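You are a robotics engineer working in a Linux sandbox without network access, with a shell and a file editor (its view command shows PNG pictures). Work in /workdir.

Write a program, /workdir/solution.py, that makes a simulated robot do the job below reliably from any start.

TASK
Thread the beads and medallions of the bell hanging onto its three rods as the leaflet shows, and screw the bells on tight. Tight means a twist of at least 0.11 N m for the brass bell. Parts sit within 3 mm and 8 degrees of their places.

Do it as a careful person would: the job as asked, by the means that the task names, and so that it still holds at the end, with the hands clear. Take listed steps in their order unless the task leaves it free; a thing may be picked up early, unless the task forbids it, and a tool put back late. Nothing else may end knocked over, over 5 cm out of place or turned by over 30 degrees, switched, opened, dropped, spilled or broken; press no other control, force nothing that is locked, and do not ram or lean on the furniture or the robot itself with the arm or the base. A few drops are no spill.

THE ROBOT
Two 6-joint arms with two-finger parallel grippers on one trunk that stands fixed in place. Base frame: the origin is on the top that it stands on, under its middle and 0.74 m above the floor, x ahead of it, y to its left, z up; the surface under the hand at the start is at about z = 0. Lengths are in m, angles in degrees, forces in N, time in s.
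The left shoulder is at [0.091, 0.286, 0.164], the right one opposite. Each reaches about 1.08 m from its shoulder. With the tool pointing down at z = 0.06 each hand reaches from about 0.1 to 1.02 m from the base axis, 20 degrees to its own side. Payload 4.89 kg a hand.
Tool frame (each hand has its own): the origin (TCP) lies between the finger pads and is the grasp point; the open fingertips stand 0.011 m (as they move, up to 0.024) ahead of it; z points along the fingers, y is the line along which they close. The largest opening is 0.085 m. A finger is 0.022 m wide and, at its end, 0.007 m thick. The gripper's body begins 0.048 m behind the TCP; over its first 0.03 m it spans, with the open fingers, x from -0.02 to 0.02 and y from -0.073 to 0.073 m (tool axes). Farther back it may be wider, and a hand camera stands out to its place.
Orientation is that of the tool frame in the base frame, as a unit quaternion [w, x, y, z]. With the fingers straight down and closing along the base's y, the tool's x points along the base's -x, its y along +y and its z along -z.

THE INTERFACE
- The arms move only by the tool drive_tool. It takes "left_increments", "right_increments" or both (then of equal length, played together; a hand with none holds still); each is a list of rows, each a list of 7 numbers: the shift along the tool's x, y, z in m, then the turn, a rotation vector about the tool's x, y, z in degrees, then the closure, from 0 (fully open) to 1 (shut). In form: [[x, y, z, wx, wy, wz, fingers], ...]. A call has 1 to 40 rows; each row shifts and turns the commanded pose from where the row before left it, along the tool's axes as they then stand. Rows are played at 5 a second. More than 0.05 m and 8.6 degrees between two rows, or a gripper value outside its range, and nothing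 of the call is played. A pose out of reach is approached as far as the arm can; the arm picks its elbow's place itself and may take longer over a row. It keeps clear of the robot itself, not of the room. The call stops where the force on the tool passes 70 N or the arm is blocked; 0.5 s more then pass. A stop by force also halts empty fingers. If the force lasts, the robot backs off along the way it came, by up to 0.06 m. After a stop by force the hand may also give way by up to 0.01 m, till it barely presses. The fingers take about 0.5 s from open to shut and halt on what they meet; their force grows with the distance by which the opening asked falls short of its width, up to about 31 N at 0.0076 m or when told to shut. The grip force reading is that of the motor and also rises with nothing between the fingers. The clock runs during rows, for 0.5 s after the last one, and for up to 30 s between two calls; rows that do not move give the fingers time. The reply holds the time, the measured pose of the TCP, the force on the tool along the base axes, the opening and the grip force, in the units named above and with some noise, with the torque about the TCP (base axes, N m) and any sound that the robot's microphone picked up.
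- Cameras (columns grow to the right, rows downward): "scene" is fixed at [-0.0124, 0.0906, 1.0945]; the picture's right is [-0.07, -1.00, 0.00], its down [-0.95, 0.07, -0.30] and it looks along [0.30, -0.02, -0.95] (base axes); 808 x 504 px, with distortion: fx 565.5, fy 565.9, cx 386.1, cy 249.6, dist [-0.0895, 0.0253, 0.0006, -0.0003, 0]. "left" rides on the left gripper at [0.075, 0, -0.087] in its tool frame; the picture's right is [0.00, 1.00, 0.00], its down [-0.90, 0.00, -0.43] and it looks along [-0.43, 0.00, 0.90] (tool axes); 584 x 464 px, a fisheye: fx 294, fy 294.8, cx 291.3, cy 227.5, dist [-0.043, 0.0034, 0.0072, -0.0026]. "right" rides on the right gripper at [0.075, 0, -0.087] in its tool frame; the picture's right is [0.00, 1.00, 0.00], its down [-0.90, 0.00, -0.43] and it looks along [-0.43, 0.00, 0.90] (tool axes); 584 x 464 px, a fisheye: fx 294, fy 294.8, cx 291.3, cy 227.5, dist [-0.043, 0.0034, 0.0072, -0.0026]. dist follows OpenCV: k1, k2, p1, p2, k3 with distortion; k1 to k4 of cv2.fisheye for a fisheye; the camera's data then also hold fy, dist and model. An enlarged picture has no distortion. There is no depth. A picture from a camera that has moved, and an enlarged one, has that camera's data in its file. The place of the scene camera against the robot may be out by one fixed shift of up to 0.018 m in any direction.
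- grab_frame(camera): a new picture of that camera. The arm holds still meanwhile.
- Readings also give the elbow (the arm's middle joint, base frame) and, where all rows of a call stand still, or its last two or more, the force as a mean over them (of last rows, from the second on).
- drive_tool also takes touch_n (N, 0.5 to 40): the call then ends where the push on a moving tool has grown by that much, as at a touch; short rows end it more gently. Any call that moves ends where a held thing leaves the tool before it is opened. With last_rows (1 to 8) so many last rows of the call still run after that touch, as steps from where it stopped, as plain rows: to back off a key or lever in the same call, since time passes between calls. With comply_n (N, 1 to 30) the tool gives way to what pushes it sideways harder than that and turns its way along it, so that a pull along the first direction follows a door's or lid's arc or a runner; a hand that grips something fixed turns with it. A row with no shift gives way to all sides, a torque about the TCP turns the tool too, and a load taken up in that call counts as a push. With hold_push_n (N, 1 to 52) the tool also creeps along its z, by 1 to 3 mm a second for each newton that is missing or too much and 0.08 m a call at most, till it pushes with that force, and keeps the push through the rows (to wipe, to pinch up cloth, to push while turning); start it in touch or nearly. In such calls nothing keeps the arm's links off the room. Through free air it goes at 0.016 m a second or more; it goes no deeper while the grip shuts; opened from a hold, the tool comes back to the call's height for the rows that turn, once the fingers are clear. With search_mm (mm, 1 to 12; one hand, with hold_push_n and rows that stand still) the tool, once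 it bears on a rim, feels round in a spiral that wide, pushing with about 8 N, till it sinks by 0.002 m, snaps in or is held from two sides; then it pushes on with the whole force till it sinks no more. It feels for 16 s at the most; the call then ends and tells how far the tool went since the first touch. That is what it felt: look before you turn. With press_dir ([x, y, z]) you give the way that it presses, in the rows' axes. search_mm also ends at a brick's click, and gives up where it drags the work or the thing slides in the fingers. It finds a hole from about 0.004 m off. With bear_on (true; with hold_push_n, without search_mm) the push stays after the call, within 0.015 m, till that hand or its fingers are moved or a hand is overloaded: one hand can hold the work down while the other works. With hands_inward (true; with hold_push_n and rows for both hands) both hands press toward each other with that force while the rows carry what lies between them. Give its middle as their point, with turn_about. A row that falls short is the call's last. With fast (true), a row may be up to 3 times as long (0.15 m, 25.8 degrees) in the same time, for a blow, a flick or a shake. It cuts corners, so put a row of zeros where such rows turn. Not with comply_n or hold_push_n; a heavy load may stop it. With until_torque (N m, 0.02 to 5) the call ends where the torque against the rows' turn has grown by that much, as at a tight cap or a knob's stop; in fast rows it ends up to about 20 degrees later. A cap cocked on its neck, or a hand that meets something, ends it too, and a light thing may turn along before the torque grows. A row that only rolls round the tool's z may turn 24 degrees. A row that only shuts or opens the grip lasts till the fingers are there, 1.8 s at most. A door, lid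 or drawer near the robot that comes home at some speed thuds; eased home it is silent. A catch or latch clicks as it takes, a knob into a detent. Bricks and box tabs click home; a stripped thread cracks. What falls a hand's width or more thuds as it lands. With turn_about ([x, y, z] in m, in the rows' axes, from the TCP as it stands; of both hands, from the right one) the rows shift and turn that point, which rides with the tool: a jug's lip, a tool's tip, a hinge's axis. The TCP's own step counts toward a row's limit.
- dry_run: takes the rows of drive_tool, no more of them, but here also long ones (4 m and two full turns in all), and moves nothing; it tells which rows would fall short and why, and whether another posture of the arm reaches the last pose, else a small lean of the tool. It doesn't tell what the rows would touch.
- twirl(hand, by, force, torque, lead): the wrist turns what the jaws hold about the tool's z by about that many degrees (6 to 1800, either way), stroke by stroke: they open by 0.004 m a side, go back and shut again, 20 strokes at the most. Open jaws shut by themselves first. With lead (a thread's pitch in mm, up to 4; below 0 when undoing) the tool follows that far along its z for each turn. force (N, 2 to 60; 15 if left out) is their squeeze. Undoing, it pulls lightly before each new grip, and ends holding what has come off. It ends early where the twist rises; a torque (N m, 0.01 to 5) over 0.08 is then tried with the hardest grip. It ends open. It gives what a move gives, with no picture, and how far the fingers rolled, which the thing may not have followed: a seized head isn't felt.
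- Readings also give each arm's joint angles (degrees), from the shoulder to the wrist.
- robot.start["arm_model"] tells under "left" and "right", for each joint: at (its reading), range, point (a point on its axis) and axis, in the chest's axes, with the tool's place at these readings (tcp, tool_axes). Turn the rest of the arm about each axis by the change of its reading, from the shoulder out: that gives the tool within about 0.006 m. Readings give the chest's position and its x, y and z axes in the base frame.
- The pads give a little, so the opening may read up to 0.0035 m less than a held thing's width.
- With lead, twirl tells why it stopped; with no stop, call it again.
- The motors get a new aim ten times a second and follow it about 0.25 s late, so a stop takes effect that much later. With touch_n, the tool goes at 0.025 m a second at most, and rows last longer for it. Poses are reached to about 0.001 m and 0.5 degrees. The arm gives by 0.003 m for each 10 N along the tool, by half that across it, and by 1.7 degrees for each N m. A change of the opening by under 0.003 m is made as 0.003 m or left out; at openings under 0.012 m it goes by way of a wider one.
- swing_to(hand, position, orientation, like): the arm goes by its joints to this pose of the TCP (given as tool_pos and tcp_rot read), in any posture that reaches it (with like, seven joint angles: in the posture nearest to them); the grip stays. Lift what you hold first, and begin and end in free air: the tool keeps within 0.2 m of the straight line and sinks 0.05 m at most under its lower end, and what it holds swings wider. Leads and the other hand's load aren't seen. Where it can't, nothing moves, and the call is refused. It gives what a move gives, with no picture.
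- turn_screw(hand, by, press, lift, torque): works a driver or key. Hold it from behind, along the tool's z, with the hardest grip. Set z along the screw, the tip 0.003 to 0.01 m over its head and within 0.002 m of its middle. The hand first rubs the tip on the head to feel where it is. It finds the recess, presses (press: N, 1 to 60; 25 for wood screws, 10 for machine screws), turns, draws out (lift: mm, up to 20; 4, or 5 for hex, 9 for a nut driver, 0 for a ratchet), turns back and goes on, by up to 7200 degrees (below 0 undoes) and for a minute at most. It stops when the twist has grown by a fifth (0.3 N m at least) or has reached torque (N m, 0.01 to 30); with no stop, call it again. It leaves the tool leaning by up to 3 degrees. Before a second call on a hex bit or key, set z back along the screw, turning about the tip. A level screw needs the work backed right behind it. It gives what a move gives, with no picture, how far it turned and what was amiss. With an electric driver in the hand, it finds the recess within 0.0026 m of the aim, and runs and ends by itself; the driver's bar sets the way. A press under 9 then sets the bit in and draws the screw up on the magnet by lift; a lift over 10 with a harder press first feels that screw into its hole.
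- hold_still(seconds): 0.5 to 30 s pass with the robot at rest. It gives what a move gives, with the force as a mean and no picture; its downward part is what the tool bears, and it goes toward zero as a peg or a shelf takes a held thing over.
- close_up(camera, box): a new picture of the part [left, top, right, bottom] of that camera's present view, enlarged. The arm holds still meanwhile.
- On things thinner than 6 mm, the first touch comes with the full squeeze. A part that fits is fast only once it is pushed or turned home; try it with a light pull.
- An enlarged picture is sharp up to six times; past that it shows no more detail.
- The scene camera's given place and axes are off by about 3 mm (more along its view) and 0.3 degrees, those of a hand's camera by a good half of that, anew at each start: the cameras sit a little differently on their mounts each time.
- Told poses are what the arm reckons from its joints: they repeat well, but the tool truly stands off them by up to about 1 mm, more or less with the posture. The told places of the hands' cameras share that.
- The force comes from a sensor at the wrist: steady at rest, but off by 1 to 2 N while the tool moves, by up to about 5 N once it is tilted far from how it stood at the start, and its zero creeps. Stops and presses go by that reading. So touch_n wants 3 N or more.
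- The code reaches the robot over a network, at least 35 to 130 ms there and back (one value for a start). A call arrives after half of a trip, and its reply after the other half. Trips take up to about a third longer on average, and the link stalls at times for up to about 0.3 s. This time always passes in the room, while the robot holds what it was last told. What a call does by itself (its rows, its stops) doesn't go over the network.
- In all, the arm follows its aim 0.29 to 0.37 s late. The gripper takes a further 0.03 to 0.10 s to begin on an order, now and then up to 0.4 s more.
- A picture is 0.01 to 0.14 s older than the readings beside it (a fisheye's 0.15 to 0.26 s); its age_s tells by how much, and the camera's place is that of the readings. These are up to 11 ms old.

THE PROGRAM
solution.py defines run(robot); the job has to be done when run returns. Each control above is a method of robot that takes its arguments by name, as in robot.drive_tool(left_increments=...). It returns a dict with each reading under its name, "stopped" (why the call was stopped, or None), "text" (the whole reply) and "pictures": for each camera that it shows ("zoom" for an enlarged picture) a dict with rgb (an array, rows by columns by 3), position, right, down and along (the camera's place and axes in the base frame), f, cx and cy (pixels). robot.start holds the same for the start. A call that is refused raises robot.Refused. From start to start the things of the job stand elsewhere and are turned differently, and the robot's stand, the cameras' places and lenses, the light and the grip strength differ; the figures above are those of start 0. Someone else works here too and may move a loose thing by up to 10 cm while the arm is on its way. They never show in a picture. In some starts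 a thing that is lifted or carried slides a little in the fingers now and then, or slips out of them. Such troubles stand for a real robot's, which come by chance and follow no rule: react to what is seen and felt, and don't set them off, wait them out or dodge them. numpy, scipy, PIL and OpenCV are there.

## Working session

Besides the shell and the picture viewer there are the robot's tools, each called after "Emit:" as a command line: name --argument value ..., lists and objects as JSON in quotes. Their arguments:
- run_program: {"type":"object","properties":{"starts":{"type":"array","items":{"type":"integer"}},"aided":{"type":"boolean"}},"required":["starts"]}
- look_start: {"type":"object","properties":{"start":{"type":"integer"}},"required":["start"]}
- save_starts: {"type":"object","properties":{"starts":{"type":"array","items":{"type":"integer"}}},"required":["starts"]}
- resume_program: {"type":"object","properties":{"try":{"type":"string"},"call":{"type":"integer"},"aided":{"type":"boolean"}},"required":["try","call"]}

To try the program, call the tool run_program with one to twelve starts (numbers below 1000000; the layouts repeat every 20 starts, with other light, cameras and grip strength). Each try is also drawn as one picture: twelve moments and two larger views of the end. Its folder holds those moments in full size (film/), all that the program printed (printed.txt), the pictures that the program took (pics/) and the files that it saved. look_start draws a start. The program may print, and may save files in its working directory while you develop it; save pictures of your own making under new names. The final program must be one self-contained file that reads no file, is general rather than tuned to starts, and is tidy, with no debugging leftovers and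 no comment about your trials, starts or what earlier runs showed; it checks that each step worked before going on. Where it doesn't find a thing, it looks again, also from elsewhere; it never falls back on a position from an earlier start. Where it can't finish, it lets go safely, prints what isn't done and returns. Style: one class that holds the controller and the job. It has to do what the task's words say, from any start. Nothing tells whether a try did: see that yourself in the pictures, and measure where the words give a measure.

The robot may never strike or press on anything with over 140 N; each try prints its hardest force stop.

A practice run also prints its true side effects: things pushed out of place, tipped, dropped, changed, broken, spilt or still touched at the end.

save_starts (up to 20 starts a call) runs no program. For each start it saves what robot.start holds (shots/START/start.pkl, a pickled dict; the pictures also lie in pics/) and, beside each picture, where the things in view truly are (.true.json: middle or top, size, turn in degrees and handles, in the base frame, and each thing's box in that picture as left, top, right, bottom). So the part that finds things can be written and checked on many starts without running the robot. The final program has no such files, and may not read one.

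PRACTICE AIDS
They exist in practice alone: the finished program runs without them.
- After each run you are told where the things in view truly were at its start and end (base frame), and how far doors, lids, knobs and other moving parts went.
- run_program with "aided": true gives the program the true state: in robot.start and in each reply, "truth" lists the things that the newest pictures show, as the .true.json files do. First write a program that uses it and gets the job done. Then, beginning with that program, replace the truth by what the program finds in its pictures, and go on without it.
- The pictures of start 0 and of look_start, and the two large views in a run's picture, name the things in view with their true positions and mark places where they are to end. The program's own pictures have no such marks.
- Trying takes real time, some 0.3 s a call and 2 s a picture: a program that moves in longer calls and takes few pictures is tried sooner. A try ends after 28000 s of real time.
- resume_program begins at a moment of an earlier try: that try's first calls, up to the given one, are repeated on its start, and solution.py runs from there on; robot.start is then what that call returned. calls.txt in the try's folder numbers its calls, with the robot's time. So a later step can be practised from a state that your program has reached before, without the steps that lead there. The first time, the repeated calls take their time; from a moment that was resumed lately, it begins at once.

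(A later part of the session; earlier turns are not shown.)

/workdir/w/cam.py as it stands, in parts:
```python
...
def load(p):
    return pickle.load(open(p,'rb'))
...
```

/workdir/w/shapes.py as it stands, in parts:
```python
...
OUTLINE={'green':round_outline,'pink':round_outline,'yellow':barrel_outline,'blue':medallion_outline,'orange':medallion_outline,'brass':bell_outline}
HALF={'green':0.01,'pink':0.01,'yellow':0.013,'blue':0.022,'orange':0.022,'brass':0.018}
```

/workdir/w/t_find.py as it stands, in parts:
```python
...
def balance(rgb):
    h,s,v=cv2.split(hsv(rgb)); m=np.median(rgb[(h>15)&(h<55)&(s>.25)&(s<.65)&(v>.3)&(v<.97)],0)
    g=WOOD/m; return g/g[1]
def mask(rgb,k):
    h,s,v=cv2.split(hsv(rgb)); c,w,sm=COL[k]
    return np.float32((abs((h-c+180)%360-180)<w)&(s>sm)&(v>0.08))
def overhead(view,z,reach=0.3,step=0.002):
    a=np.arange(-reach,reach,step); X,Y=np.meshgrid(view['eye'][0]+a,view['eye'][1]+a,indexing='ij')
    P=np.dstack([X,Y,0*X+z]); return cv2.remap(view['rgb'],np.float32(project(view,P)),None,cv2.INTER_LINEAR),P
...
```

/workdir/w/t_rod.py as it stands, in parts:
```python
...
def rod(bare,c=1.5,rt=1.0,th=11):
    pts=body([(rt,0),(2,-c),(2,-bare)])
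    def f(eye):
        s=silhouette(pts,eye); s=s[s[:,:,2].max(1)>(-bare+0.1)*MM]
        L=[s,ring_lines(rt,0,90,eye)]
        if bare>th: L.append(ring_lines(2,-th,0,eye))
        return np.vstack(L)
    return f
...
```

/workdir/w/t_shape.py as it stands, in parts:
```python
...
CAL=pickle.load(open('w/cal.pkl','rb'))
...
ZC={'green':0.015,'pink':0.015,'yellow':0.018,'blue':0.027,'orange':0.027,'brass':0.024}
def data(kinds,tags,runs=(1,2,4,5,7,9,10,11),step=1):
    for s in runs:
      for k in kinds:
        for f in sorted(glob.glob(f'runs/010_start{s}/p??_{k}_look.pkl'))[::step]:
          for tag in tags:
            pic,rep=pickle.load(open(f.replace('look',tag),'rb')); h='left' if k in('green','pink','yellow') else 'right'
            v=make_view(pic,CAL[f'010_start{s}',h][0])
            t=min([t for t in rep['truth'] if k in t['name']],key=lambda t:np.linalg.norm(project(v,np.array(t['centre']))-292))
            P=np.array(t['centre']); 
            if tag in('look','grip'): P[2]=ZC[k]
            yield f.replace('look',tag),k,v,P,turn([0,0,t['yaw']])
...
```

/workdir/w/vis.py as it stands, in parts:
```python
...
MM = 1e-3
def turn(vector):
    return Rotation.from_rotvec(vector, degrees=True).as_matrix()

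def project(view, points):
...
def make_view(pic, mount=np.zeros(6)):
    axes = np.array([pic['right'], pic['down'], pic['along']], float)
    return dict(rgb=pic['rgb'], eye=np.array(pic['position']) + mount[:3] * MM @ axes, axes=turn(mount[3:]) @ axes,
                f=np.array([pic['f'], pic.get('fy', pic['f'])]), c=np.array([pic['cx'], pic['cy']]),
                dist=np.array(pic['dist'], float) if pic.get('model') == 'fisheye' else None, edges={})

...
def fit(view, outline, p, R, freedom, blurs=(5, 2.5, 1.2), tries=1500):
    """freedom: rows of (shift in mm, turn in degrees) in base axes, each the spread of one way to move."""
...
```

```bash
cd /workdir && cut -c1-260 runs/012_start1/log.txt
```

```text
241.0 start r [ 0.2982 -0.0998  0.1717]  F [1.2, -0.1, 0.8] T [0.01, 0.17, 0.0] gap 0.0297 30.7 stopped in row 3 (right hand): the force on the tool changed by as much as was asked; the commanded pose now lies on the row's line, as far along as the tool got ["
244.2 raw r [ 0.2951 -0.1026  0.1718]  F [0.0, -0.1, 0.9] T [0.07, 0.34, 0.02] gap 0.0297 30.8  
    [([0.295, -0.099, 0.081], -90.0, 0), ([0.295, -0.1, 0.116], -87.0, 0), ([0.295, -0.1, 0.149], 160.0, 0)]
245.3 still r [ 0.2951 -0.1026  0.1718]  F [-0.2, -0.3, 1.1] T [0.03, 0.37, -0.01] gap 0.0297 30.1  
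247.2 go r [ 0.2948 -0.1035  0.1729] err [-0.3 -0.9 -0.9] rot [ 0.2 -0.   0.2] F [0.3, -0.1, -1.6] T [0.13, 0.31, 0.03] gap 0.0297 30.5  
    [([0.295, -0.1, 0.082], -90.0, 0), ([0.295, -0.1, 0.117], -87.0, 0), ([0.295, -0.1, 0.151], 160.0, 0)]
249.2 go r [ 0.2951 -0.1031  0.1716] err [ 0.  -0.5 -0.2] rot [-0.1 -0.1  0.2] F [-0.2, 0.1, 0.3] T [0.01, 0.3, 0.01] gap 0.0297 31.4  
250.5 raw r [ 0.2953 -0.1032  0.1716]  F [0.8, 0.1, 0.5] T [-0.04, 0.13, 0.0] gap 0.0456 0.0  
251.4 go r [ 0.2954 -0.1038  0.2116] err [ 0.1 -0.6  0. ] rot [ 0.1 -0.1 -0.1] F [1.1, -0.6, 0.2] T [0.06, 0.16, 0.01] gap 0.0456 0.1  
254.7 go r [ 0.2957 -0.1005  0.2095] err [ 0.3 -0.4  0.5] rot [-0.1  0.   0.1] F [0.4, -0.7, 0.3] T [0.08, 0.04, -0.01] gap 0.0456 0.1  
258.8 go r [ 0.2956 -0.1005  0.209 ] err [ 0.2 -0.4  0. ] rot [-0.3  0.1  0.2] F [0.5, 0.0, -0.2] T [-0.02, 0.04, 0.0] gap 0.0456 0.1  
259.7 go r [ 0.2959 -0.1008  0.1707] err [ 0.5 -0.7  0.7] rot [-0.3  0.1 -0.1] F [0.8, -0.1, 1.0] T [-0.02, 0.11, -0.01] gap 0.0456 0.0  
    [([0.295, -0.1, 0.081], -90.0, 0), ([0.295, -0.1, 0.116], -87.0, 0), ([0.296, -0.1, 0.149], 160.0, 0)]
261.7 raw r [ 0.2958 -0.1004  0.1707]  F [0.4, -0.1, 0.2] T [-0.04, 0.05, -0.01] gap 0.0297 31.4  
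265.6 raw r [ 0.2962 -0.1001  0.1708]  F [0.0, 4.2, 1.7] T [0.13, 0.0, 0.0] gap 0.0297 31.1  
[33.8, -10.8, 0.0, 126.3, 115.5, 89.8, 103.6]
266.6 still r [ 0.2962 -0.1     0.1707]  F [0.4, 4.1, 1.8] T [0.15, 0.06, 0.01] gap 0.0297 31.7  
267.6 still r [ 0.2962 -0.1     0.1707]  F [0.3, 4.2, 1.7] T [0.15, 0.03, -0.01] gap 0.0297 31.0  
268.7 still r [ 0.2962 -0.1     0.1707]  F [0.3, 4.2, 1.9] T [0.14, 0.05, -0.01] gap 0.0297 31.0  
turned 199.834406335527
270.4 raw r [ 0.2962 -0.0999  0.1706]  F [0.2, -0.1, 0.3] T [-0.02, -0.01, -0.02] gap 0.0416 0.1  
    [([0.295, -0.1, 0.081], -90.0, 0), ([0.295, -0.1, 0.116], -87.0, 0), ([0.295, -0.1, 0.149], -40.0, 0)]
273.1 raw r [ 0.2955 -0.1006  0.1703]  F [0.3, 0.4, 0.2] T [-0.06, 0.03, 0.02] gap 0.0416 0.0  
274.8 raw r [ 0.2956 -0.1005  0.1704]  F [0.5, 0.2, 0.0] T [-0.07, 0.03, 0.03] gap 0.03 30.9  
277.5 raw r [ 0.2954 -0.1001  0.1701]  F [0.5, 3.2, 0.2] T [0.21, 0.0, 0.03] gap 0.03 30.9  
[33.8, -10.8, 0.0, 126.3, 115.5, 89.8, 103.7]
278.5 still r [ 0.2954 -0.1001  0.1701]  F [0.8, 3.3, 0.4] T [0.19, 0.04, 0.02] gap 0.03 30.7  
279.6 still r [ 0.2954 -0.1001  0.1701]  F [0.3, 3.1, 0.3] T [0.19, -0.03, 0.02] gap 0.03 30.7  
280.6 still r [ 0.2954 -0.1001  0.1701]  F [0.9, 3.0, 0.4] T [0.21, 0.06, 0.02] gap 0.03 31.5  
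turned 199.9878726889649
281.9 raw r [ 0.2952 -0.101   0.1702]  F [1.2, 0.5, -0.2] T [-0.09, 0.16, 0.01] gap 0.0421 0.0  
    [([0.294, -0.1, 0.081], -90.0, 0), ([0.294, -0.1, 0.116], -87.0, 0), ([0.295, -0.1, 0.149], 120.0, 0)]
284.5 raw r [ 0.2952 -0.1009  0.17  ]  F [0.9, -0.2, 0.0] T [0.0, 0.1, -0.01] gap 0.0421 0.0  
286.2 raw r [ 0.2952 -0.1009  0.17  ]  F [0.7, 0.1, 0.6] T [-0.04, 0.08, -0.01] gap 0.03 31.1  
290.5 raw r [ 0.2957 -0.1001  0.1706]  F [0.3, 3.1, 0.1] T [0.28, 0.02, -0.02] gap 0.03 30.7  
[33.7, -10.8, 0.0, 126.3, 115.4, 89.6, 104.0]
291.6 still r [ 0.2957 -0.1002  0.1706]  F [0.7, 3.5, 0.4] T [0.2, 0.07, -0.01] gap 0.03 31.2  
292.6 still r [ 0.2957 -0.1002  0.1707]  F [0.5, 3.2, 0.5] T [0.25, 0.04, -0.01] gap 0.03 30.9  
293.7 still r [ 0.2957 -0.1002  0.1707]  F [0.3, 3.3, 0.2] T [0.22, 0.03, -0.01] gap 0.03 31.2  
turned 200.31546428865155
295.0 raw r [ 0.2956 -0.101   0.1706]  F [0.4, -0.1, 0.0] T [0.02, 0.04, 0.0] gap 0.0421 0.1  
    [([0.294, -0.1, 0.081], -90.0, 0), ([0.294, -0.1, 0.116], -87.0, 0), ([0.295, -0.1, 0.148], -81.0, 0)]
297.6 raw r [ 0.2956 -0.1009  0.1704]  F [0.8, -0.1, 0.1] T [-0.01, 0.12, 0.0] gap 0.0421 0.0  
300.1 raw r [ 0.2955 -0.101   0.1705]  F [1.0, -0.2, 0.2] T [0.01, 0.16, -0.01] gap 0.0297 30.9  
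304.0 raw r [ 0.296  -0.0999  0.171 ]  F [0.7, 3.8, 1.0] T [0.25, 0.14, 0.02] gap 0.0297 30.7  
[33.9, -10.8, 0.0, 126.3, 115.5, 90.0, 103.6]
305.0 still r [ 0.296  -0.0998  0.1709]  F [0.1, 4.6, 1.2] T [0.17, 0.05, 0.03] gap 0.0297 31.2  
306.1 still r [ 0.296  -0.0998  0.1709]  F [0.4, 4.2, 0.6] T [0.21, 0.08, 0.02] gap 0.0297 30.5  
307.1 still r [ 0.296  -0.0998  0.1709]  F [0.5, 4.3, 1.2] T [0.2, 0.09, 0.02] gap 0.0297 30.5  
turned 200.25379722285882
308.8 raw r [ 0.296  -0.0997  0.1708]  F [0.5, -0.1, -0.4] T [-0.01, 0.06, 0.01] gap 0.0416 0.1  
    [([0.295, -0.1, 0.081], -90.0, 0), ([0.295, -0.1, 0.116], -87.0, 0), ([0.296, -0.1, 0.148], 78.0, 0)]
311.4 raw r [ 0.296  -0.1007  0.1703]  F [0.8, 0.0, -0.1] T [-0.01, 0.09, -0.02] gap 0.0416 0.1  
313.6 raw r [ 0.2961 -0.1007  0.1704]  F [0.8, -0.5, 0.0] T [0.04, 0.08, -0.02] gap 0.0305 31.2  
317.9 raw r [ 0.2961 -0.1003  0.1705]  F [1.1, 3.0, 0.0] T [0.28, 0.1, 0.04] gap 0.0305 31.1  
[33.7, -10.9, 0.0, 126.4, 115.6, 89.7, 103.4]
318.9 still r [ 0.2961 -0.1003  0.1706]  F [0.8, 3.0, -0.3] T [0.27, 0.05, 0.03] gap 0.0305 30.8  
320.0 still r [ 0.2961 -0.1003  0.1706]  F [0.8, 3.0, 0.1] T [0.22, 0.06, 0.03] gap 0.0305 31.1  
321.0 still r [ 0.2961 -0.1003  0.1706]  F [0.6, 2.7, -0.1] T [0.27, 0.03, 0.02] gap 0.0305 30.7  
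turned 200.2532493795354
322.3 raw r [ 0.2961 -0.1006  0.1704]  F [0.8, -0.2, -0.1] T [0.02, 0.09, 0.01] gap 0.0424 0.1  
    [([0.295, -0.1, 0.081], -90.0, 0), ([0.295, -0.1, 0.116], -87.0, 0), ([0.296, -0.1, 0.148], -122.0, 0)]
324.9 raw r [ 0.2961 -0.1005  0.1702]  F [0.3, -0.2, 0.2] T [0.0, 0.03, 0.02] gap 0.0424 0.1  
327.0 raw r [ 0.2961 -0.1005  0.1703]  F [0.8, 0.2, 0.3] T [-0.06, 0.1, 0.01] gap 0.0297 31.1  
330.5 raw r [ 0.296  -0.1003  0.1702]  F [0.9, 2.9, -0.1] T [0.24, 0.01, 0.03] gap 0.0297 31.1  
[33.8, -10.9, 0.0, 126.4, 115.7, 89.8, 103.0]
331.5 still r [ 0.296  -0.1003  0.1703]  F [1.2, 2.9, 0.3] T [0.21, 0.06, 0.04] gap 0.0297 31.4  
332.6 still r [ 0.2959 -0.1003  0.1703]  F [0.8, 3.1, 0.2] T [0.17, 0.0, 0.03] gap 0.0297 30.6  
333.6 still r [ 0.2959 -0.1003  0.1703]  F [1.1, 2.9, 0.1] T [0.2, 0.05, 0.02] gap 0.0297 30.8  
turned 200.2872306040233
334.9 raw r [ 0.2959 -0.1009  0.17  ]  F [0.5, -0.2, -0.1] T [0.0, 0.05, 0.0] gap 0.0424 0.0  
    [([0.295, -0.1, 0.081], -90.0, 0), ([0.295, -0.1, 0.116], -87.0, 0), ([0.295, -0.1, 0.147], 38.0, 0)]
337.5 raw r [ 0.2956 -0.1008  0.1698]  F [0.5, 0.0, -0.1] T [-0.03, 0.03, 0.02] gap 0.0424 0.1  
339.2 raw r [ 0.2954 -0.1008  0.1699]  F [0.6, 0.0, 0.2] T [0.01, 0.04, 0.0] gap 0.0305 31.0  
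342.0 raw r [ 0.2954 -0.0999  0.1696]  F [0.5, -0.8, 0.0] T [0.05, 0.23, -0.07] gap 0.0305 30.6 stopped in row 9 (right hand): the torque grew by the amount asked; the commanded pose is now the measured one ['stopped in row 9 (right hand): the torque grew by t
[33.8, -10.7, 0.0, 126.4, 115.4, 89.8, 45.9]
343.0 still r [ 0.2954 -0.0999  0.1696]  F [0.1, -1.2, -0.1] T [0.05, 0.14, -0.04] gap 0.0305 30.9  
344.1 still r [ 0.2954 -0.0998  0.1696]  F [0.1, -0.8, -0.3] T [0.03, 0.12, -0.01] gap 0.0305 30.6  
345.1 still r [ 0.2954 -0.0998  0.1696]  F [0.3, -1.0, 0.2] T [0.09, 0.12, -0.01] gap 0.0305 30.6  
turned 142.92093799697722
346.4 raw r [ 0.2954 -0.0998  0.1696]  F [0.6, -0.1, -0.1] T [0.0, 0.08, 0.01] gap 0.0421 0.0  
    [([0.295, -0.1, 0.081], -90.0, 0), ([0.295, -0.1, 0.116], -87.0, 0), ([0.295, -0.1, 0.147], -106.0, 0)]
347.5 open r [ 0.2954 -0.0998  0.1696]  F [0.4, -0.1, 0.0] T [0.0, 0.04, 0.02] gap 0.0421 0.0  
348.6 open r [ 0.2954 -0.0998  0.1696]  F [1.0, 0.3, -0.1] T [-0.06, 0.13, 0.01] gap 0.0421 0.1  
349.6 open r [ 0.2954 -0.0998  0.1696]  F [0.6, -0.4, 0.2] T [0.04, 0.07, 0.02] gap 0.0421 0.1  
350.7 raw r [ 0.2954 -0.0997  0.1695]  F [0.7, -0.1, 0.3] T [0.02, 0.06, 0.02] gap 0.0424 0.1  
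352.4 raw r [ 0.2955 -0.0998  0.1695]  F [0.8, 0.0, 0.2] T [-0.01, 0.06, 0.01] gap 0.03 31.0  
353.9 raw r [ 0.2955 -0.0998  0.1695]  F [0.6, -0.2, -0.2] T [0.01, 0.04, 0.08] gap 0.03 31.2  
[33.9, -10.6, 0.0, 126.3, 115.4, 89.9, 8.4]
355.4 raw r [ 0.2955 -0.0998  0.1695]  F [1.1, 0.2, 0.0] T [-0.07, 0.11, 0.07] gap 0.03 30.5  
[33.9, -10.6, 0.0, 126.3, 115.4, 89.9, 11.3]
356.9 raw r [ 0.2955 -0.0998  0.1695]  F [1.2, -0.3, -0.1] T [0.0, 0.14, 0.1] gap 0.03 31.1  
[33.9, -10.6, 0.0, 126.3, 115.4, 89.9, 14.2]
358.4 raw r [ 0.2956 -0.0998  0.1695]  F [0.3, 0.1, -0.2] T [-0.03, 0.01, 0.11] gap 0.03 30.8  
[33.8, -10.6, 0.0, 126.3, 115.4, 89.9, 17.2]
359.9 raw r [ 0.2956 -0.0998  0.1695]  F [0.4, -0.2, -0.1] T [-0.02, 0.03, 0.12] gap 0.03 30.7  
[33.8, -10.6, 0.0, 126.3, 115.4, 89.8, 20.3]
361.2 raw r [ 0.2956 -0.0998  0.1695]  F [0.3, -0.3, -0.3] T [0.02, 0.04, 0.0] gap 0.0421 0.2  
    [([0.295, -0.1, 0.081], -91.0, 0), ([0.295, -0.1, 0.116], -88.0, 0), ([0.295, -0.1, 0.147], -121.0, 0)]
```

```bash
cd /workdir && cat > w/t_after.py <<'E'
import sys; sys.path.insert(0,'w')
from t_shape import *
from shapes import *
from t_rod import rod
from t_find import balance,mask
def frac(v,k,q,Q,g):
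    o=OUTLINE[k]; uv=project(v,o((v['eye']-q)@Q).reshape(-1,3)@Q.T+q); m=np.zeros(v['rgb'].shape[:2],np.uint8); cv2.fillConvexPoly(m,cv2.convexHull(np.int32(uv)),1)
    return mask(v['rgb']*g,k)[m>0].mean()
ZS=[[.049,.052,.049],[.081,.087,.081],[.116,.119,.116],[.150]*3]
from collections import defaultdict
S=defaultdict(list)
for s in map(int,sys.argv[1:]):
  G={h:balance(pickle.load(open(f'runs/010_start{s}/survey_{h[0]}.pkl','rb'))[0]['rgb']) for h in('left','right')}
  for f in sorted(glob.glob(f'runs/010_start{s}/p??_*_after.pkl')):
    n=int(f.split('/p')[1][:2])-1; k=f.split('_')[-2]; h='left' if k in('green','pink','yellow') else 'right'; m,tips=CAL[f'010_start{s}',h]; j=n%3
    pic,rep=pickle.load(open(f,'rb')); v=make_view(pic,m)
    P=np.array([*tips[j][:2],ZS[n//3][j]]); med=k in('blue','orange')
    q,Q,sc=fit(v,OUTLINE[k],P,turn([0,0,90]),np.diag([.5,.5,2,0,0,4])[[0,1,2,5] if med else [0,1,2]])
    yaw=lambda Q:np.degrees(np.arctan2(Q[1,0],Q[0,0]))-90
    tr=lambda kk:min([t for t in rep['truth'] if kk in t['name']],key=lambda t:np.linalg.norm(np.array(t['centre'])-P))
    S['after '+k].append([*(q-P)/MM,sc,frac(v,k,q,Q,G[h]),(yaw(Q)-(tr(k)['yaw']+90)+90)%180-90 if med else 0])
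    if n>=6:
        kk=['blue','orange','blue'][j]; P=np.array([*tips[j][:2],ZS[1][j]])
        q,Q,sc=fit(v,OUTLINE[kk],P,turn([0,0,90]),np.diag([.5,.5,.5,0,0,4])[[0,1,2,5]])
        S[f'under{n//3} '+kk].append([*(q-P)/MM,sc,frac(v,kk,q,Q,G[h]),(yaw(Q)-(tr(kk)['yaw']+90)+90)%180-90])
    pic,rep=pickle.load(open(f.replace('after','look'),'rb')); v=make_view(pic,m)
    t=min([t for t in rep['truth'] if k in t['name']],key=lambda t:np.linalg.norm(project(v,np.array(t['centre']))-292)); P=np.array([*t['centre'][:2],ZC[k]])
    q,Q,sc=fit(v,OUTLINE[k],P,turn([0,0,t['yaw']]),np.diag([2,2,2,2,2,3])[:6 if med else 5])
    S['look '+k].append([*(q-P)/MM,sc,frac(v,k,q,Q,G[h]),np.degrees(np.arccos(Q[2,2]))])
for k in sorted(S):
    a=np.array(S[k]); print(k.ljust(14),len(a),'mean',a.mean(0),'min',a.min(0),'max',a.max(0))
E
(OMP_NUM_THREADS=1 python3 w/t_after.py 1 2 4 5 > w/o1) & (OMP_NUM_THREADS=1 python3 w/t_after.py 7 9 10 11 > w/o2); wait; cat w/o1 w/o2
```

```text
after blue     8 mean [ 0.01 -0.12  0.36  0.7   0.79  0.  ] min [-0.72 -0.78 -1.2   0.68  0.74 -0.13] max [0.83 0.05 1.08 0.72 0.86 0.24]
after brass    12 mean [ 0.03  0.55 -0.1   0.74  0.86  0.  ] min [-0.33  0.19 -0.53  0.71  0.81  0.  ] max [0.37 0.92 0.4  0.81 0.88 0.  ]
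after green    8 mean [-0.31  0.27 -0.54  0.75  0.78  0.  ] min [-0.62 -0.23 -1.72  0.73  0.76  0.  ] max [-0.01  0.83  0.88  0.77  0.79  0.  ]
after orange   4 mean [-0.02 -0.62  0.1   0.61  0.95  0.07] min [-0.25 -0.93 -0.56  0.59  0.95 -0.1 ] max [ 0.28 -0.27  0.41  0.63  0.95  0.32]
after pink     4 mean [-0.1  -0.1  -0.11  0.77  0.82  0.  ] min [-0.3  -0.41 -1.52  0.71  0.81  0.  ] max [0.01 0.11 0.5  0.79 0.82 0.  ]
after yellow   12 mean [-0.19  0.03 -0.23  0.75  0.78  0.  ] min [-0.52 -0.72 -1.52  0.69  0.71  0.  ] max [0.19 0.46 0.83 0.8  0.85 0.  ]
look blue      8 mean [ 0.54 -0.42 -0.02  0.8   0.93  0.32] min [-0.44 -1.22 -0.65  0.78  0.89  0.15] max [1.05 0.39 0.58 0.82 0.98 0.5 ]
look brass     12 mean [-0.05 -0.07  0.15  0.79  0.85  0.33] min [-1.4  -0.97 -0.51  0.76  0.79  0.1 ] max [0.91 0.78 0.57 0.81 0.89 0.59]
look green     8 mean [ 0.52  0.01 -0.99  0.77  0.91  1.14] min [ 0.03 -0.87 -1.7   0.76  0.89  0.45] max [1.46 0.74 0.03 0.78 0.92 2.19]
look orange    4 mean [ 0.79 -0.43 -0.23  0.78  0.96  0.3 ] min [ 0.43 -1.15 -0.7   0.76  0.94  0.21] max [1.41 0.18 0.17 0.79 0.97 0.39]
look pink      4 mean [-0.    0.41 -0.44  0.74  0.93  0.76] min [-0.1   0.01 -1.18  0.71  0.92  0.61] max [0.1  1.02 0.45 0.75 0.93 1.11]
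look yellow    12 mean [-0.42  0.07 -0.13  0.78  0.85  0.23] min [-1.26 -0.9  -0.95  0.77  0.77  0.02] max [0.18 0.8  0.41 0.8  0.87 0.47]
under2 blue    8 mean [-0.37  0.28 -0.04  0.57  0.39 -0.  ] min [-0.85  0.03 -0.27  0.54  0.32 -0.45] max [0.16 0.5  0.19 0.62 0.45 0.22]
under2 orange  4 mean [-0.13 -0.05  0.16  0.51  0.5   0.04] min [-0.52 -0.65  0.01  0.5   0.48 -0.37] max [0.25 0.26 0.39 0.52 0.52 0.56]
under3 blue    8 mean [ 0.26  0.53 -0.04  0.44  0.34  1.57] min [-0.4  -0.38 -0.34  0.41  0.32  0.48] max [0.76 0.95 0.2  0.5  0.38 3.45]
under3 orange  4 mean [0.24 0.21 0.17 0.39 0.45 1.3 ] min [-0.24 -0.37  0.02  0.37  0.44  0.42] max [0.58 0.9  0.38 0.4  0.47 1.66]
after blue     8 mean [ 0.27 -0.32 -0.17  0.7   0.8  -0.05] min [-0.04 -0.75 -1.15  0.68  0.78 -0.39] max [0.71 0.18 0.48 0.74 0.87 0.25]
after brass    12 mean [-0.08  0.49 -0.04  0.75  0.83  0.  ] min [-0.43 -0.2  -0.88  0.73  0.8   0.  ] max [0.57 1.18 0.99 0.77 0.88 0.  ]
after green    8 mean [-0.26  0.28 -0.51  0.75  0.79  0.  ] min [-0.6  -0.19 -1.99  0.73  0.77  0.  ] max [-0.04  1.24  0.62  0.76  0.8   0.  ]
after orange   4 mean [ 0.3  -0.31  0.78  0.63  0.95  0.19] min [-0.04 -0.49 -0.13  0.62  0.95  0.02] max [ 0.61 -0.22  1.43  0.64  0.95  0.41]
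after pink     4 mean [-0.05 -0.05  0.16  0.78  0.84  0.  ] min [-0.25 -0.2  -0.96  0.78  0.82  0.  ] max [0.16 0.1  1.23 0.79 0.86 0.  ]
after yellow   12 mean [-0.27  0.26 -0.19  0.76  0.81  0.  ] min [-0.6  -0.57 -1.23  0.72  0.75  0.  ] max [0.26 1.08 1.21 0.8  0.87 0.  ]
look blue      8 mean [ 0.35 -0.61 -0.41  0.8   0.93  0.19] min [-0.77 -1.74 -0.71  0.79  0.88  0.09] max [ 1.53  0.29 -0.05  0.82  0.98  0.28]
look brass     12 mean [-0.06 -0.13  0.01  0.79  0.81  0.28] min [-1.32 -0.95 -0.62  0.77  0.78  0.13] max [1.2  0.58 0.6  0.8  0.87 0.59]
look green     8 mean [ 0.27  0.38 -0.9   0.78  0.9   1.12] min [-0.65 -0.65 -1.93  0.76  0.9   0.59] max [ 1.59  1.04 -0.08  0.82  0.91  1.37]
look orange    4 mean [ 0.42 -0.2  -0.17  0.77  0.95  0.24] min [-0.22 -0.71 -0.51  0.76  0.91  0.15] max [ 1.2   0.74 -0.    0.78  0.97  0.36]
look pink      4 mean [-0.17 -0.03 -0.66  0.73  0.93  0.64] min [-1.36 -0.73 -1.2   0.72  0.93  0.1 ] max [0.57 0.93 0.11 0.74 0.93 0.88]
look yellow    12 mean [-0.61  0.33 -0.14  0.79  0.85  0.21] min [-2.01 -0.29 -1.05  0.78  0.79  0.11] max [0.44 1.33 0.6  0.81 0.87 0.41]
under2 blue    8 mean [-0.13  0.32  0.08  0.55  0.41 -0.35] min [-0.66 -0.55 -0.15  0.52  0.32 -0.51] max [ 0.47  1.07  0.31  0.56  0.45 -0.08]
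under2 orange  4 mean [-0.09  0.43  0.18  0.51  0.51  0.2 ] min [-0.63 -0.08 -0.04  0.49  0.5  -0.05] max [0.55 0.74 0.34 0.53 0.52 0.47]
under3 blue    8 mean [0.31 0.19 0.08 0.45 0.37 1.44] min [-0.15 -0.54 -0.21  0.41  0.33 -0.62] max [0.72 0.86 0.51 0.48 0.43 6.34]
under3 orange  4 mean [0.18 0.32 0.08 0.42 0.56 1.  ] min [-0.13 -0.3  -0.04  0.35  0.45  0.16] max [0.31 1.02 0.2  0.46 0.6  1.73]
```

```bash
cd /workdir && cat > w/t_bar.py <<'E'
import sys; sys.path.insert(0,'w')
from t_shape import *
from shapes import *
from t_rod import rod
from t_find import balance,mask,overhead
def bar_in(view,g):
    im,P=overhead(view,0.039,0.36); m=cv2.morphologyEx(np.uint8(mask(im*g,'red')),cv2.MORPH_CLOSE,np.ones((7,7)))
    m=cv2.morphologyEx(m,cv2.MORPH_OPEN,np.ones((4,4)))
    out=[]
    for c in cv2.findContours(m,cv2.RETR_EXTERNAL,cv2.CHAIN_APPROX_NONE)[0]:
        pts=np.float32(P[c[:,0,1],c[:,0,0],:2]); ctr,size,ang=cv2.minAreaRect(pts)
        if max(size)>0.1: out.append((np.array(ctr),np.array(sorted(size))*1e3,(ang+90*(size[1]>size[0]))%180))
    return out
for s in (1,2,4,5,7,9,10,11):
    T=CAL[f'010_start{s}','left'][1]
    for n in ('cal_left0','cal_right1','survey_l','survey_r'):
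        pic,_=pickle.load(open(f'runs/010_start{s}/{n}.pkl','rb')); v=make_view(pic)
        print(s,n,[(np.round((c-T[1,:2])*1e3).tolist(),np.round(z).tolist(),round(a,1)) for c,z,a in bar_in(v,balance(v['rgb']))])
E=[]
for s in (1,2,4,5,7,9,10,11):
  m,tips=CAL[f'010_start{s}','left']
  for j,k in enumerate(('yellow','pink','yellow')):
    pic,rep=pickle.load(open(f'runs/010_start{s}/p0{7+j}_{k}_after.pkl','rb')); v=make_view(pic,m)
    P=np.array([*tips[j][:2],0.129-HALF[k]])
    q,Q,sc=fit(v,OUTLINE[k],P,np.eye(3),np.diag([2,2,0,0,0,0])[:2])
    b,_,s2=fit(v,rod(4,1.6,0.92,10.4),np.array([*q[:2],0.135]),np.eye(3),np.diag([.4,.4,0,0,0,0])[:2],blurs=(2.5,1.2))
    E.append([*(q-P)[:2]/MM,sc,*(b-tips[j])[:2]/MM,s2])
E=np.array(E); print(E.mean(0),E.std(0),E.min(0),E.max(0),sep='\n')
E
python3 w/t_bar.py
```

```text
1 cal_left0 [([2.0, 1.0], [26.0, 216.0], 90.0)]
1 cal_right1 [([177.0, -196.0], [20.0, 117.0], 77.1), ([0.0, 0.0], [26.0, 216.0], 90.0)]
1 survey_l [([3.0, 41.0], [24.0, 144.0], 90.0)]
1 survey_r [([176.0, -196.0], [16.0, 120.0], 78.2), ([-0.0, 1.0], [24.0, 218.0], 90.0)]
2 cal_left0 [([-4.0, -0.0], [28.0, 218.0], 90.0)]
2 cal_right1 [([211.0, -247.0], [21.0, 114.0], 87.1), ([1.0, 3.0], [26.0, 218.0], 90.0)]
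2 survey_l [([-1.0, 1.0], [24.0, 220.0], 90.0)]
2 survey_r [([211.0, -246.0], [14.0, 122.0], 90.0), ([2.0, 0.0], [24.0, 214.0], 90.0)]
4 cal_left0 [([-3.0, 1.0], [28.0, 216.0], 90.0)]
4 cal_right1 [([200.0, -275.0], [23.0, 116.0], 76.8), ([3.0, 1.0], [26.0, 214.0], 90.0)]
4 survey_l [([-2.0, 15.0], [24.0, 190.0], 90.0)]
4 survey_r [([199.0, -274.0], [18.0, 110.0], 78.1), ([3.0, -3.0], [24.0, 214.0], 90.0)]
5 cal_left0 [([2.0, 0.0], [26.0, 216.0], 90.0)]
5 cal_right1 [([228.0, -244.0], [24.0, 118.0], 75.4), ([0.0, 0.0], [26.0, 218.0], 90.0)]
5 survey_l [([3.0, -2.0], [26.0, 220.0], 90.0)]
5 survey_r [([227.0, -241.0], [18.0, 126.0], 77.9), ([-0.0, 0.0], [24.0, 214.0], 90.0)]
7 cal_left0 [([168.0, -276.0], [25.0, 116.0], 79.6), ([-2.0, -3.0], [28.0, 218.0], 90.0)]
7 cal_right1 [([171.0, -271.0], [22.0, 115.0], 80.5), ([3.0, -1.0], [26.0, 218.0], 90.0)]
7 survey_l [([-0.0, 15.0], [24.0, 186.0], 90.0)]
7 survey_r [([169.0, -271.0], [17.0, 121.0], 82.9), ([0.0, -1.0], [24.0, 218.0], 90.0)]
9 cal_left0 [([-2.0, 0.0], [26.0, 216.0], 90.0)]
9 cal_right1 [([224.0, -238.0], [24.0, 116.0], 72.1), ([1.0, -1.0], [26.0, 214.0], 90.0)]
9 survey_l [([0.0, 2.0], [24.0, 218.0], 90.0)]
9 survey_r [([223.0, -243.0], [18.0, 124.0], 74.5), ([-0.0, -7.0], [24.0, 214.0], 90.0)]
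10 cal_left0 [([-1.0, -1.0], [28.0, 214.0], 90.0)]
10 cal_right1 [([192.0, -219.0], [21.0, 116.0], 87.0), ([2.0, 1.0], [26.0, 216.0], 90.0)]
10 survey_l [([2.0, -1.0], [24.0, 218.0], 90.0)]
10 survey_r [([191.0, -228.0], [17.0, 110.0], 88.4), ([1.0, -25.0], [25.0, 168.0], 90.7)]
11 cal_left0 [([-2.0, -1.0], [28.0, 218.0], 90.0)]
11 cal_right1 [([211.0, -270.0], [24.0, 117.0], 67.6), ([0.0, -1.0], [26.0, 214.0], 90.0)]
11 survey_l [([-0.0, -1.0], [24.0, 222.0], 90.0)]
11 survey_r [([210.0, -271.0], [17.0, 125.0], 69.9), ([-0.0, -1.0], [24.0, 218.0], 90.0)]
[-0.16  0.01  0.77  0.01  0.11  0.72]
[0.44 0.46 0.02 0.27 0.31 0.05]
[-0.85 -0.75  0.72 -0.6  -0.39  0.58]
[0.65 1.14 0.8  0.52 0.9  0.79]
```

```bash
cd /workdir && ls w runs && cat w/vis.py w/shapes.py
```

```text
runs:
002_start0
003_start0
003_start17
003_start8
004_start3
005_start3
006_start0
007_start0
008_start0
009_start3
009_start6
010_start1
010_start10
010_start11
010_start2
010_start4
010_start5
010_start7
010_start9
011_start1
012_start1

w:
a.png
b.png
base.py
c.png
cal.pkl
cam.py
explore1.py
explore2.py
h_blue.png
h_green.png
m0.png
m1.png
m2.png
m3.png
m4.png
mont.py
o1
o2
s_barrel.png
s_bell.png
s_medal.png
s_round.png
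shapes.py
t_after.py
t_bar.py
t_cal.py
t_cal2.py
t_col.py
t_find.py
t_held.py
t_rod.py
t_shape.py
t_shape2.py
vis.py
import cv2
import numpy as np
from scipy.optimize import least_squares
from scipy.spatial.transform import Rotation

UP = np.array([0.0, 0.0, 1.0])
MM = 1e-3

def turn(vector):
    return Rotation.from_rotvec(vector, degrees=True).as_matrix()

def project(view, points):
    c = (points - view['eye']) @ view['axes'].T
    n = c[..., :2] / np.maximum(c[..., 2:], 1e-3)
    if view['dist'] is not None:
        r = np.linalg.norm(n, axis=-1, keepdims=True) + 1e-12
        a = np.arctan(r)
        n = n * a * np.polyval([*view['dist'][::-1], 1], a * a) / r
    return n * view['f'] + view['c']

def back_project(view, pixels, z):
    n = (np.atleast_2d(pixels) - view['c']) / view['f']
    if view['dist'] is not None:
        n = cv2.fisheye.undistortPoints(n[:, None], np.eye(3), view['dist'])[:, 0]
    rays = np.c_[n, np.ones(len(n))] @ view['axes']
    return view['eye'] + rays * ((z - view['eye'][2]) / np.minimum(rays[:, 2], -1e-3))[:, None]

def make_view(pic, mount=np.zeros(6)):
    axes = np.array([pic['right'], pic['down'], pic['along']], float)
    return dict(rgb=pic['rgb'], eye=np.array(pic['position']) + mount[:3] * MM @ axes, axes=turn(mount[3:]) @ axes,
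                f=np.array([pic['f'], pic.get('fy', pic['f'])]), c=np.array([pic['cx'], pic['cy']]),
                dist=np.array(pic['dist'], float) if pic.get('model') == 'fisheye' else None, edges={})

AZ = np.linspace(0, 2 * np.pi, 41)
OUT = np.c_[np.cos(AZ), np.sin(AZ), 0 * AZ]

def ring(r, z):
    return (OUT * r + UP * z) * MM

def body(profile):
    return np.vstack([ring(r, z)[:-1] for r, z in profile])

def ring_lines(r, z, slope, eye):
    """segments of a ring on a surface whose normal rises by slope degrees, where it faces the eye"""
    p = ring(r, z)
    normal = OUT * np.cos(np.radians(slope)) + UP * np.sin(np.radians(slope))
    sight = eye - p
    seen = ((sight * normal).sum(1) / np.linalg.norm(sight, axis=1))[:-1] > 0.12
    return np.stack([p[:-1], p[1:]], 1)[seen]

def silhouette(points, eye):
    z = points.mean(0) - eye
    z /= np.linalg.norm(z)
    x = np.cross(z, np.eye(3)[np.argmin(abs(z))])
    d = points - eye
    flat = np.c_[d @ x, d @ np.cross(z, x)] / (d @ z)[:, None]
    hull = points[cv2.convexHull(np.float32(flat * 1e3), returnPoints=False)[:, 0]]
    return np.stack([hull, np.roll(hull, -1, 0)], 1)

def edge_field(view, blur):
    if blur not in view['edges']:
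        image = view['rgb'].astype(np.float32)
        level = cv2.GaussianBlur(image, (0, 0), 2 * blur + 6) + 25
        image = cv2.GaussianBlur(image, (0, 0), blur)
        gx, gy = (cv2.Sobel(image, cv2.CV_32F, *d, scale=blur * 2.5 / 8) / level for d in ((1, 0), (0, 1)))
        view['edges'][blur] = np.dstack([(gx * gx - gy * gy).mean(2), (2 * gx * gy).mean(2)])
    return view['edges'][blur]

def samples(view, lines, p, R, count=240):
    ends = project(view, lines @ R.T + p)
    along = ends[:, 1] - ends[:, 0]
    length = np.linalg.norm(along, axis=1) + 1e-9
    total = np.cumsum(length)
    at = (np.arange(count) + 0.5) / count * total[-1]
    i = np.searchsorted(total, at)
    t = ((total[i] - at) / length[i])[:, None]
    angle = 2 * np.arctan2(along[i, 1], along[i, 0])
    return lines[i, 0] * t + lines[i, 1] * (1 - t), -np.c_[np.cos(angle), np.sin(angle)]

SOFT=0.06
def support(view, blur, pixels, normals):
    g = cv2.remap(edge_field(view, blur), np.float32(pixels), None, cv2.INTER_LINEAR)
    e = np.sqrt(np.maximum((g * normals).sum(-1), 0))
    return e / (e + SOFT)

def fit(view, outline, p, R, freedom, blurs=(5, 2.5, 1.2), tries=1500):
    """freedom: rows of (shift in mm, turn in degrees) in base axes, each the spread of one way to move."""
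    rng = np.random.default_rng(0)
    freedom = np.array(freedom, float)
    def moved(x):
        d = x @ freedom
        return p + d[:3] * MM, turn(d[3:]) @ R
    k = len(freedom)
    x, spread = np.zeros(k), np.eye(k)
    for blur in blurs:
        q, Q = moved(x)
        points, normals = samples(view, outline((view['eye'] - q) @ Q), q, Q)
        def pixels(x):
            q, Q = moved(x)
            return project(view, points @ Q.T + q)
        base = pixels(x)
        slope = np.array([(pixels(x + 0.01 * e) - base).ravel() * 100 for e in np.eye(k)])
        if blur != blurs[0]:
            across = slope @ slope.T / len(points)
            spread = np.linalg.cholesky(np.linalg.inv(across / (1.5 * blur) ** 2 + np.eye(k) * 2)).T
        best = np.zeros(k)
        for n in (tries if blur == blurs[0] else 400, 300, 200, 200, 200, 200):
            d = best + rng.standard_normal((n, k)) @ spread
            d[0] = best
            score = support(view, blur, base + (d @ slope).reshape(n, -1, 2), normals).mean(1)
            score -= 0.004 * ((x + d) ** 2).sum(1)
            order = np.argsort(-score)[:n // 10]
            best = d[order[0]]
            elite = d[order] - best
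            spread = np.linalg.cholesky(elite.T @ elite / len(elite) + 1e-8 * np.eye(k)).T * 0.8
        x = x + best
    q, Q = moved(x)
    points, normals = samples(view, outline((view['eye'] - q) @ Q), q, Q)
    return q, Q, float(support(view, blurs[-1], project(view, points @ Q.T + q)[None], normals).mean())

def draw(view, lines, p, R, im=None, col=(255,0,255)):
    im = view['rgb'][:, :, ::-1].copy() if im is None else im
    pts,_ = samples(view, lines, p, R, 200)
    for u in project(view, pts @ R.T + p):
        cv2.circle(im, tuple(np.int32(u*16)), 12, col, -1, cv2.LINE_AA, 4)
    return im
from vis import *
def bore(z, eye):
    return [ring_lines(3.5, s * z, s * 90, eye) for s in (1, -1)] + [ring_lines(2.5, s * (z - 1), s * 90, eye) for s in (1, -1)]
ROUND = body((10.9 * np.cos(a), 10.8 * np.sin(a)) for a in np.linspace(-1.19, 1.19, 13))
def round_outline(eye):
    return np.vstack([silhouette(ROUND, eye), ring_lines(11, 1, 5, eye), ring_lines(11, -1, -5, eye), *bore(10.05, eye)])
BARREL = body([(3.5, -13), (10.45, -11), (11, -5), (11, 5), (10.45, 11), (3.5, 13)])
def barrel_outline(eye):
    return np.vstack([silhouette(BARREL, eye), *(ring_lines(11, z, 0, eye) for z in (-5.9, -4, 4, 5.9)), ring_lines(10.45, 11, 0, eye), *bore(13, eye)])
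OCT = np.radians(22.5 + 45 * np.arange(9))
OCTAGON = np.c_[np.cos(OCT), 0 * OCT, np.sin(OCT)] * 21.9 * MM / np.cos(np.pi / 8)
def medallion_outline(eye):
    a, b, y = OCTAGON[:-1], OCTAGON[1:], np.array([0, 7.9 * MM, 0])
    side = ((eye - (a + b) / 2) * (a + b)).sum(1) > 0
    rims = [np.stack([a + s * y, b + s * y], 1)[side | (s * eye[1] > y[1])] for s in (1, -1)]
    return np.vstack([np.stack([a - y, a + y], 1)[side | np.roll(side, 1)], *rims, *bore(21.9, eye)])
BELL = body([(15.66, 18), (14.8, 0), (13.56, -5.6)])
CLAPPER = body([(1.5, 15.1), (3.4, 12.9), (3.4, 10.2)])
def bell_outline(eye):
    inside = np.vstack([ring_lines(10, -7.4, 90, eye), silhouette(CLAPPER, eye), ring_lines(1.5, 15.1, 90, eye)])
    a = inside[:, 0]
    mouth = a + (eye - a) * ((18 * MM - a[:, 2]) / (eye[2] - a[:, 2]))[:, None]
    seen = (np.hypot(mouth[:, 0], mouth[:, 1]) < 14.4 * MM) & (eye[2] > 18 * MM)
    return np.vstack([silhouette(BELL, eye), ring_lines(15.66, 18, 0, eye), ring_lines(14.44, 18, 90, eye), inside[seen]])
OUTLINE={'green':round_outline,'pink':round_outline,'yellow':barrel_outline,'blue':medallion_outline,'orange':medallion_outline,'brass':bell_outline}
HALF={'green':0.01,'pink':0.01,'yellow':0.013,'blue':0.022,'orange':0.022,'brass':0.018}
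```

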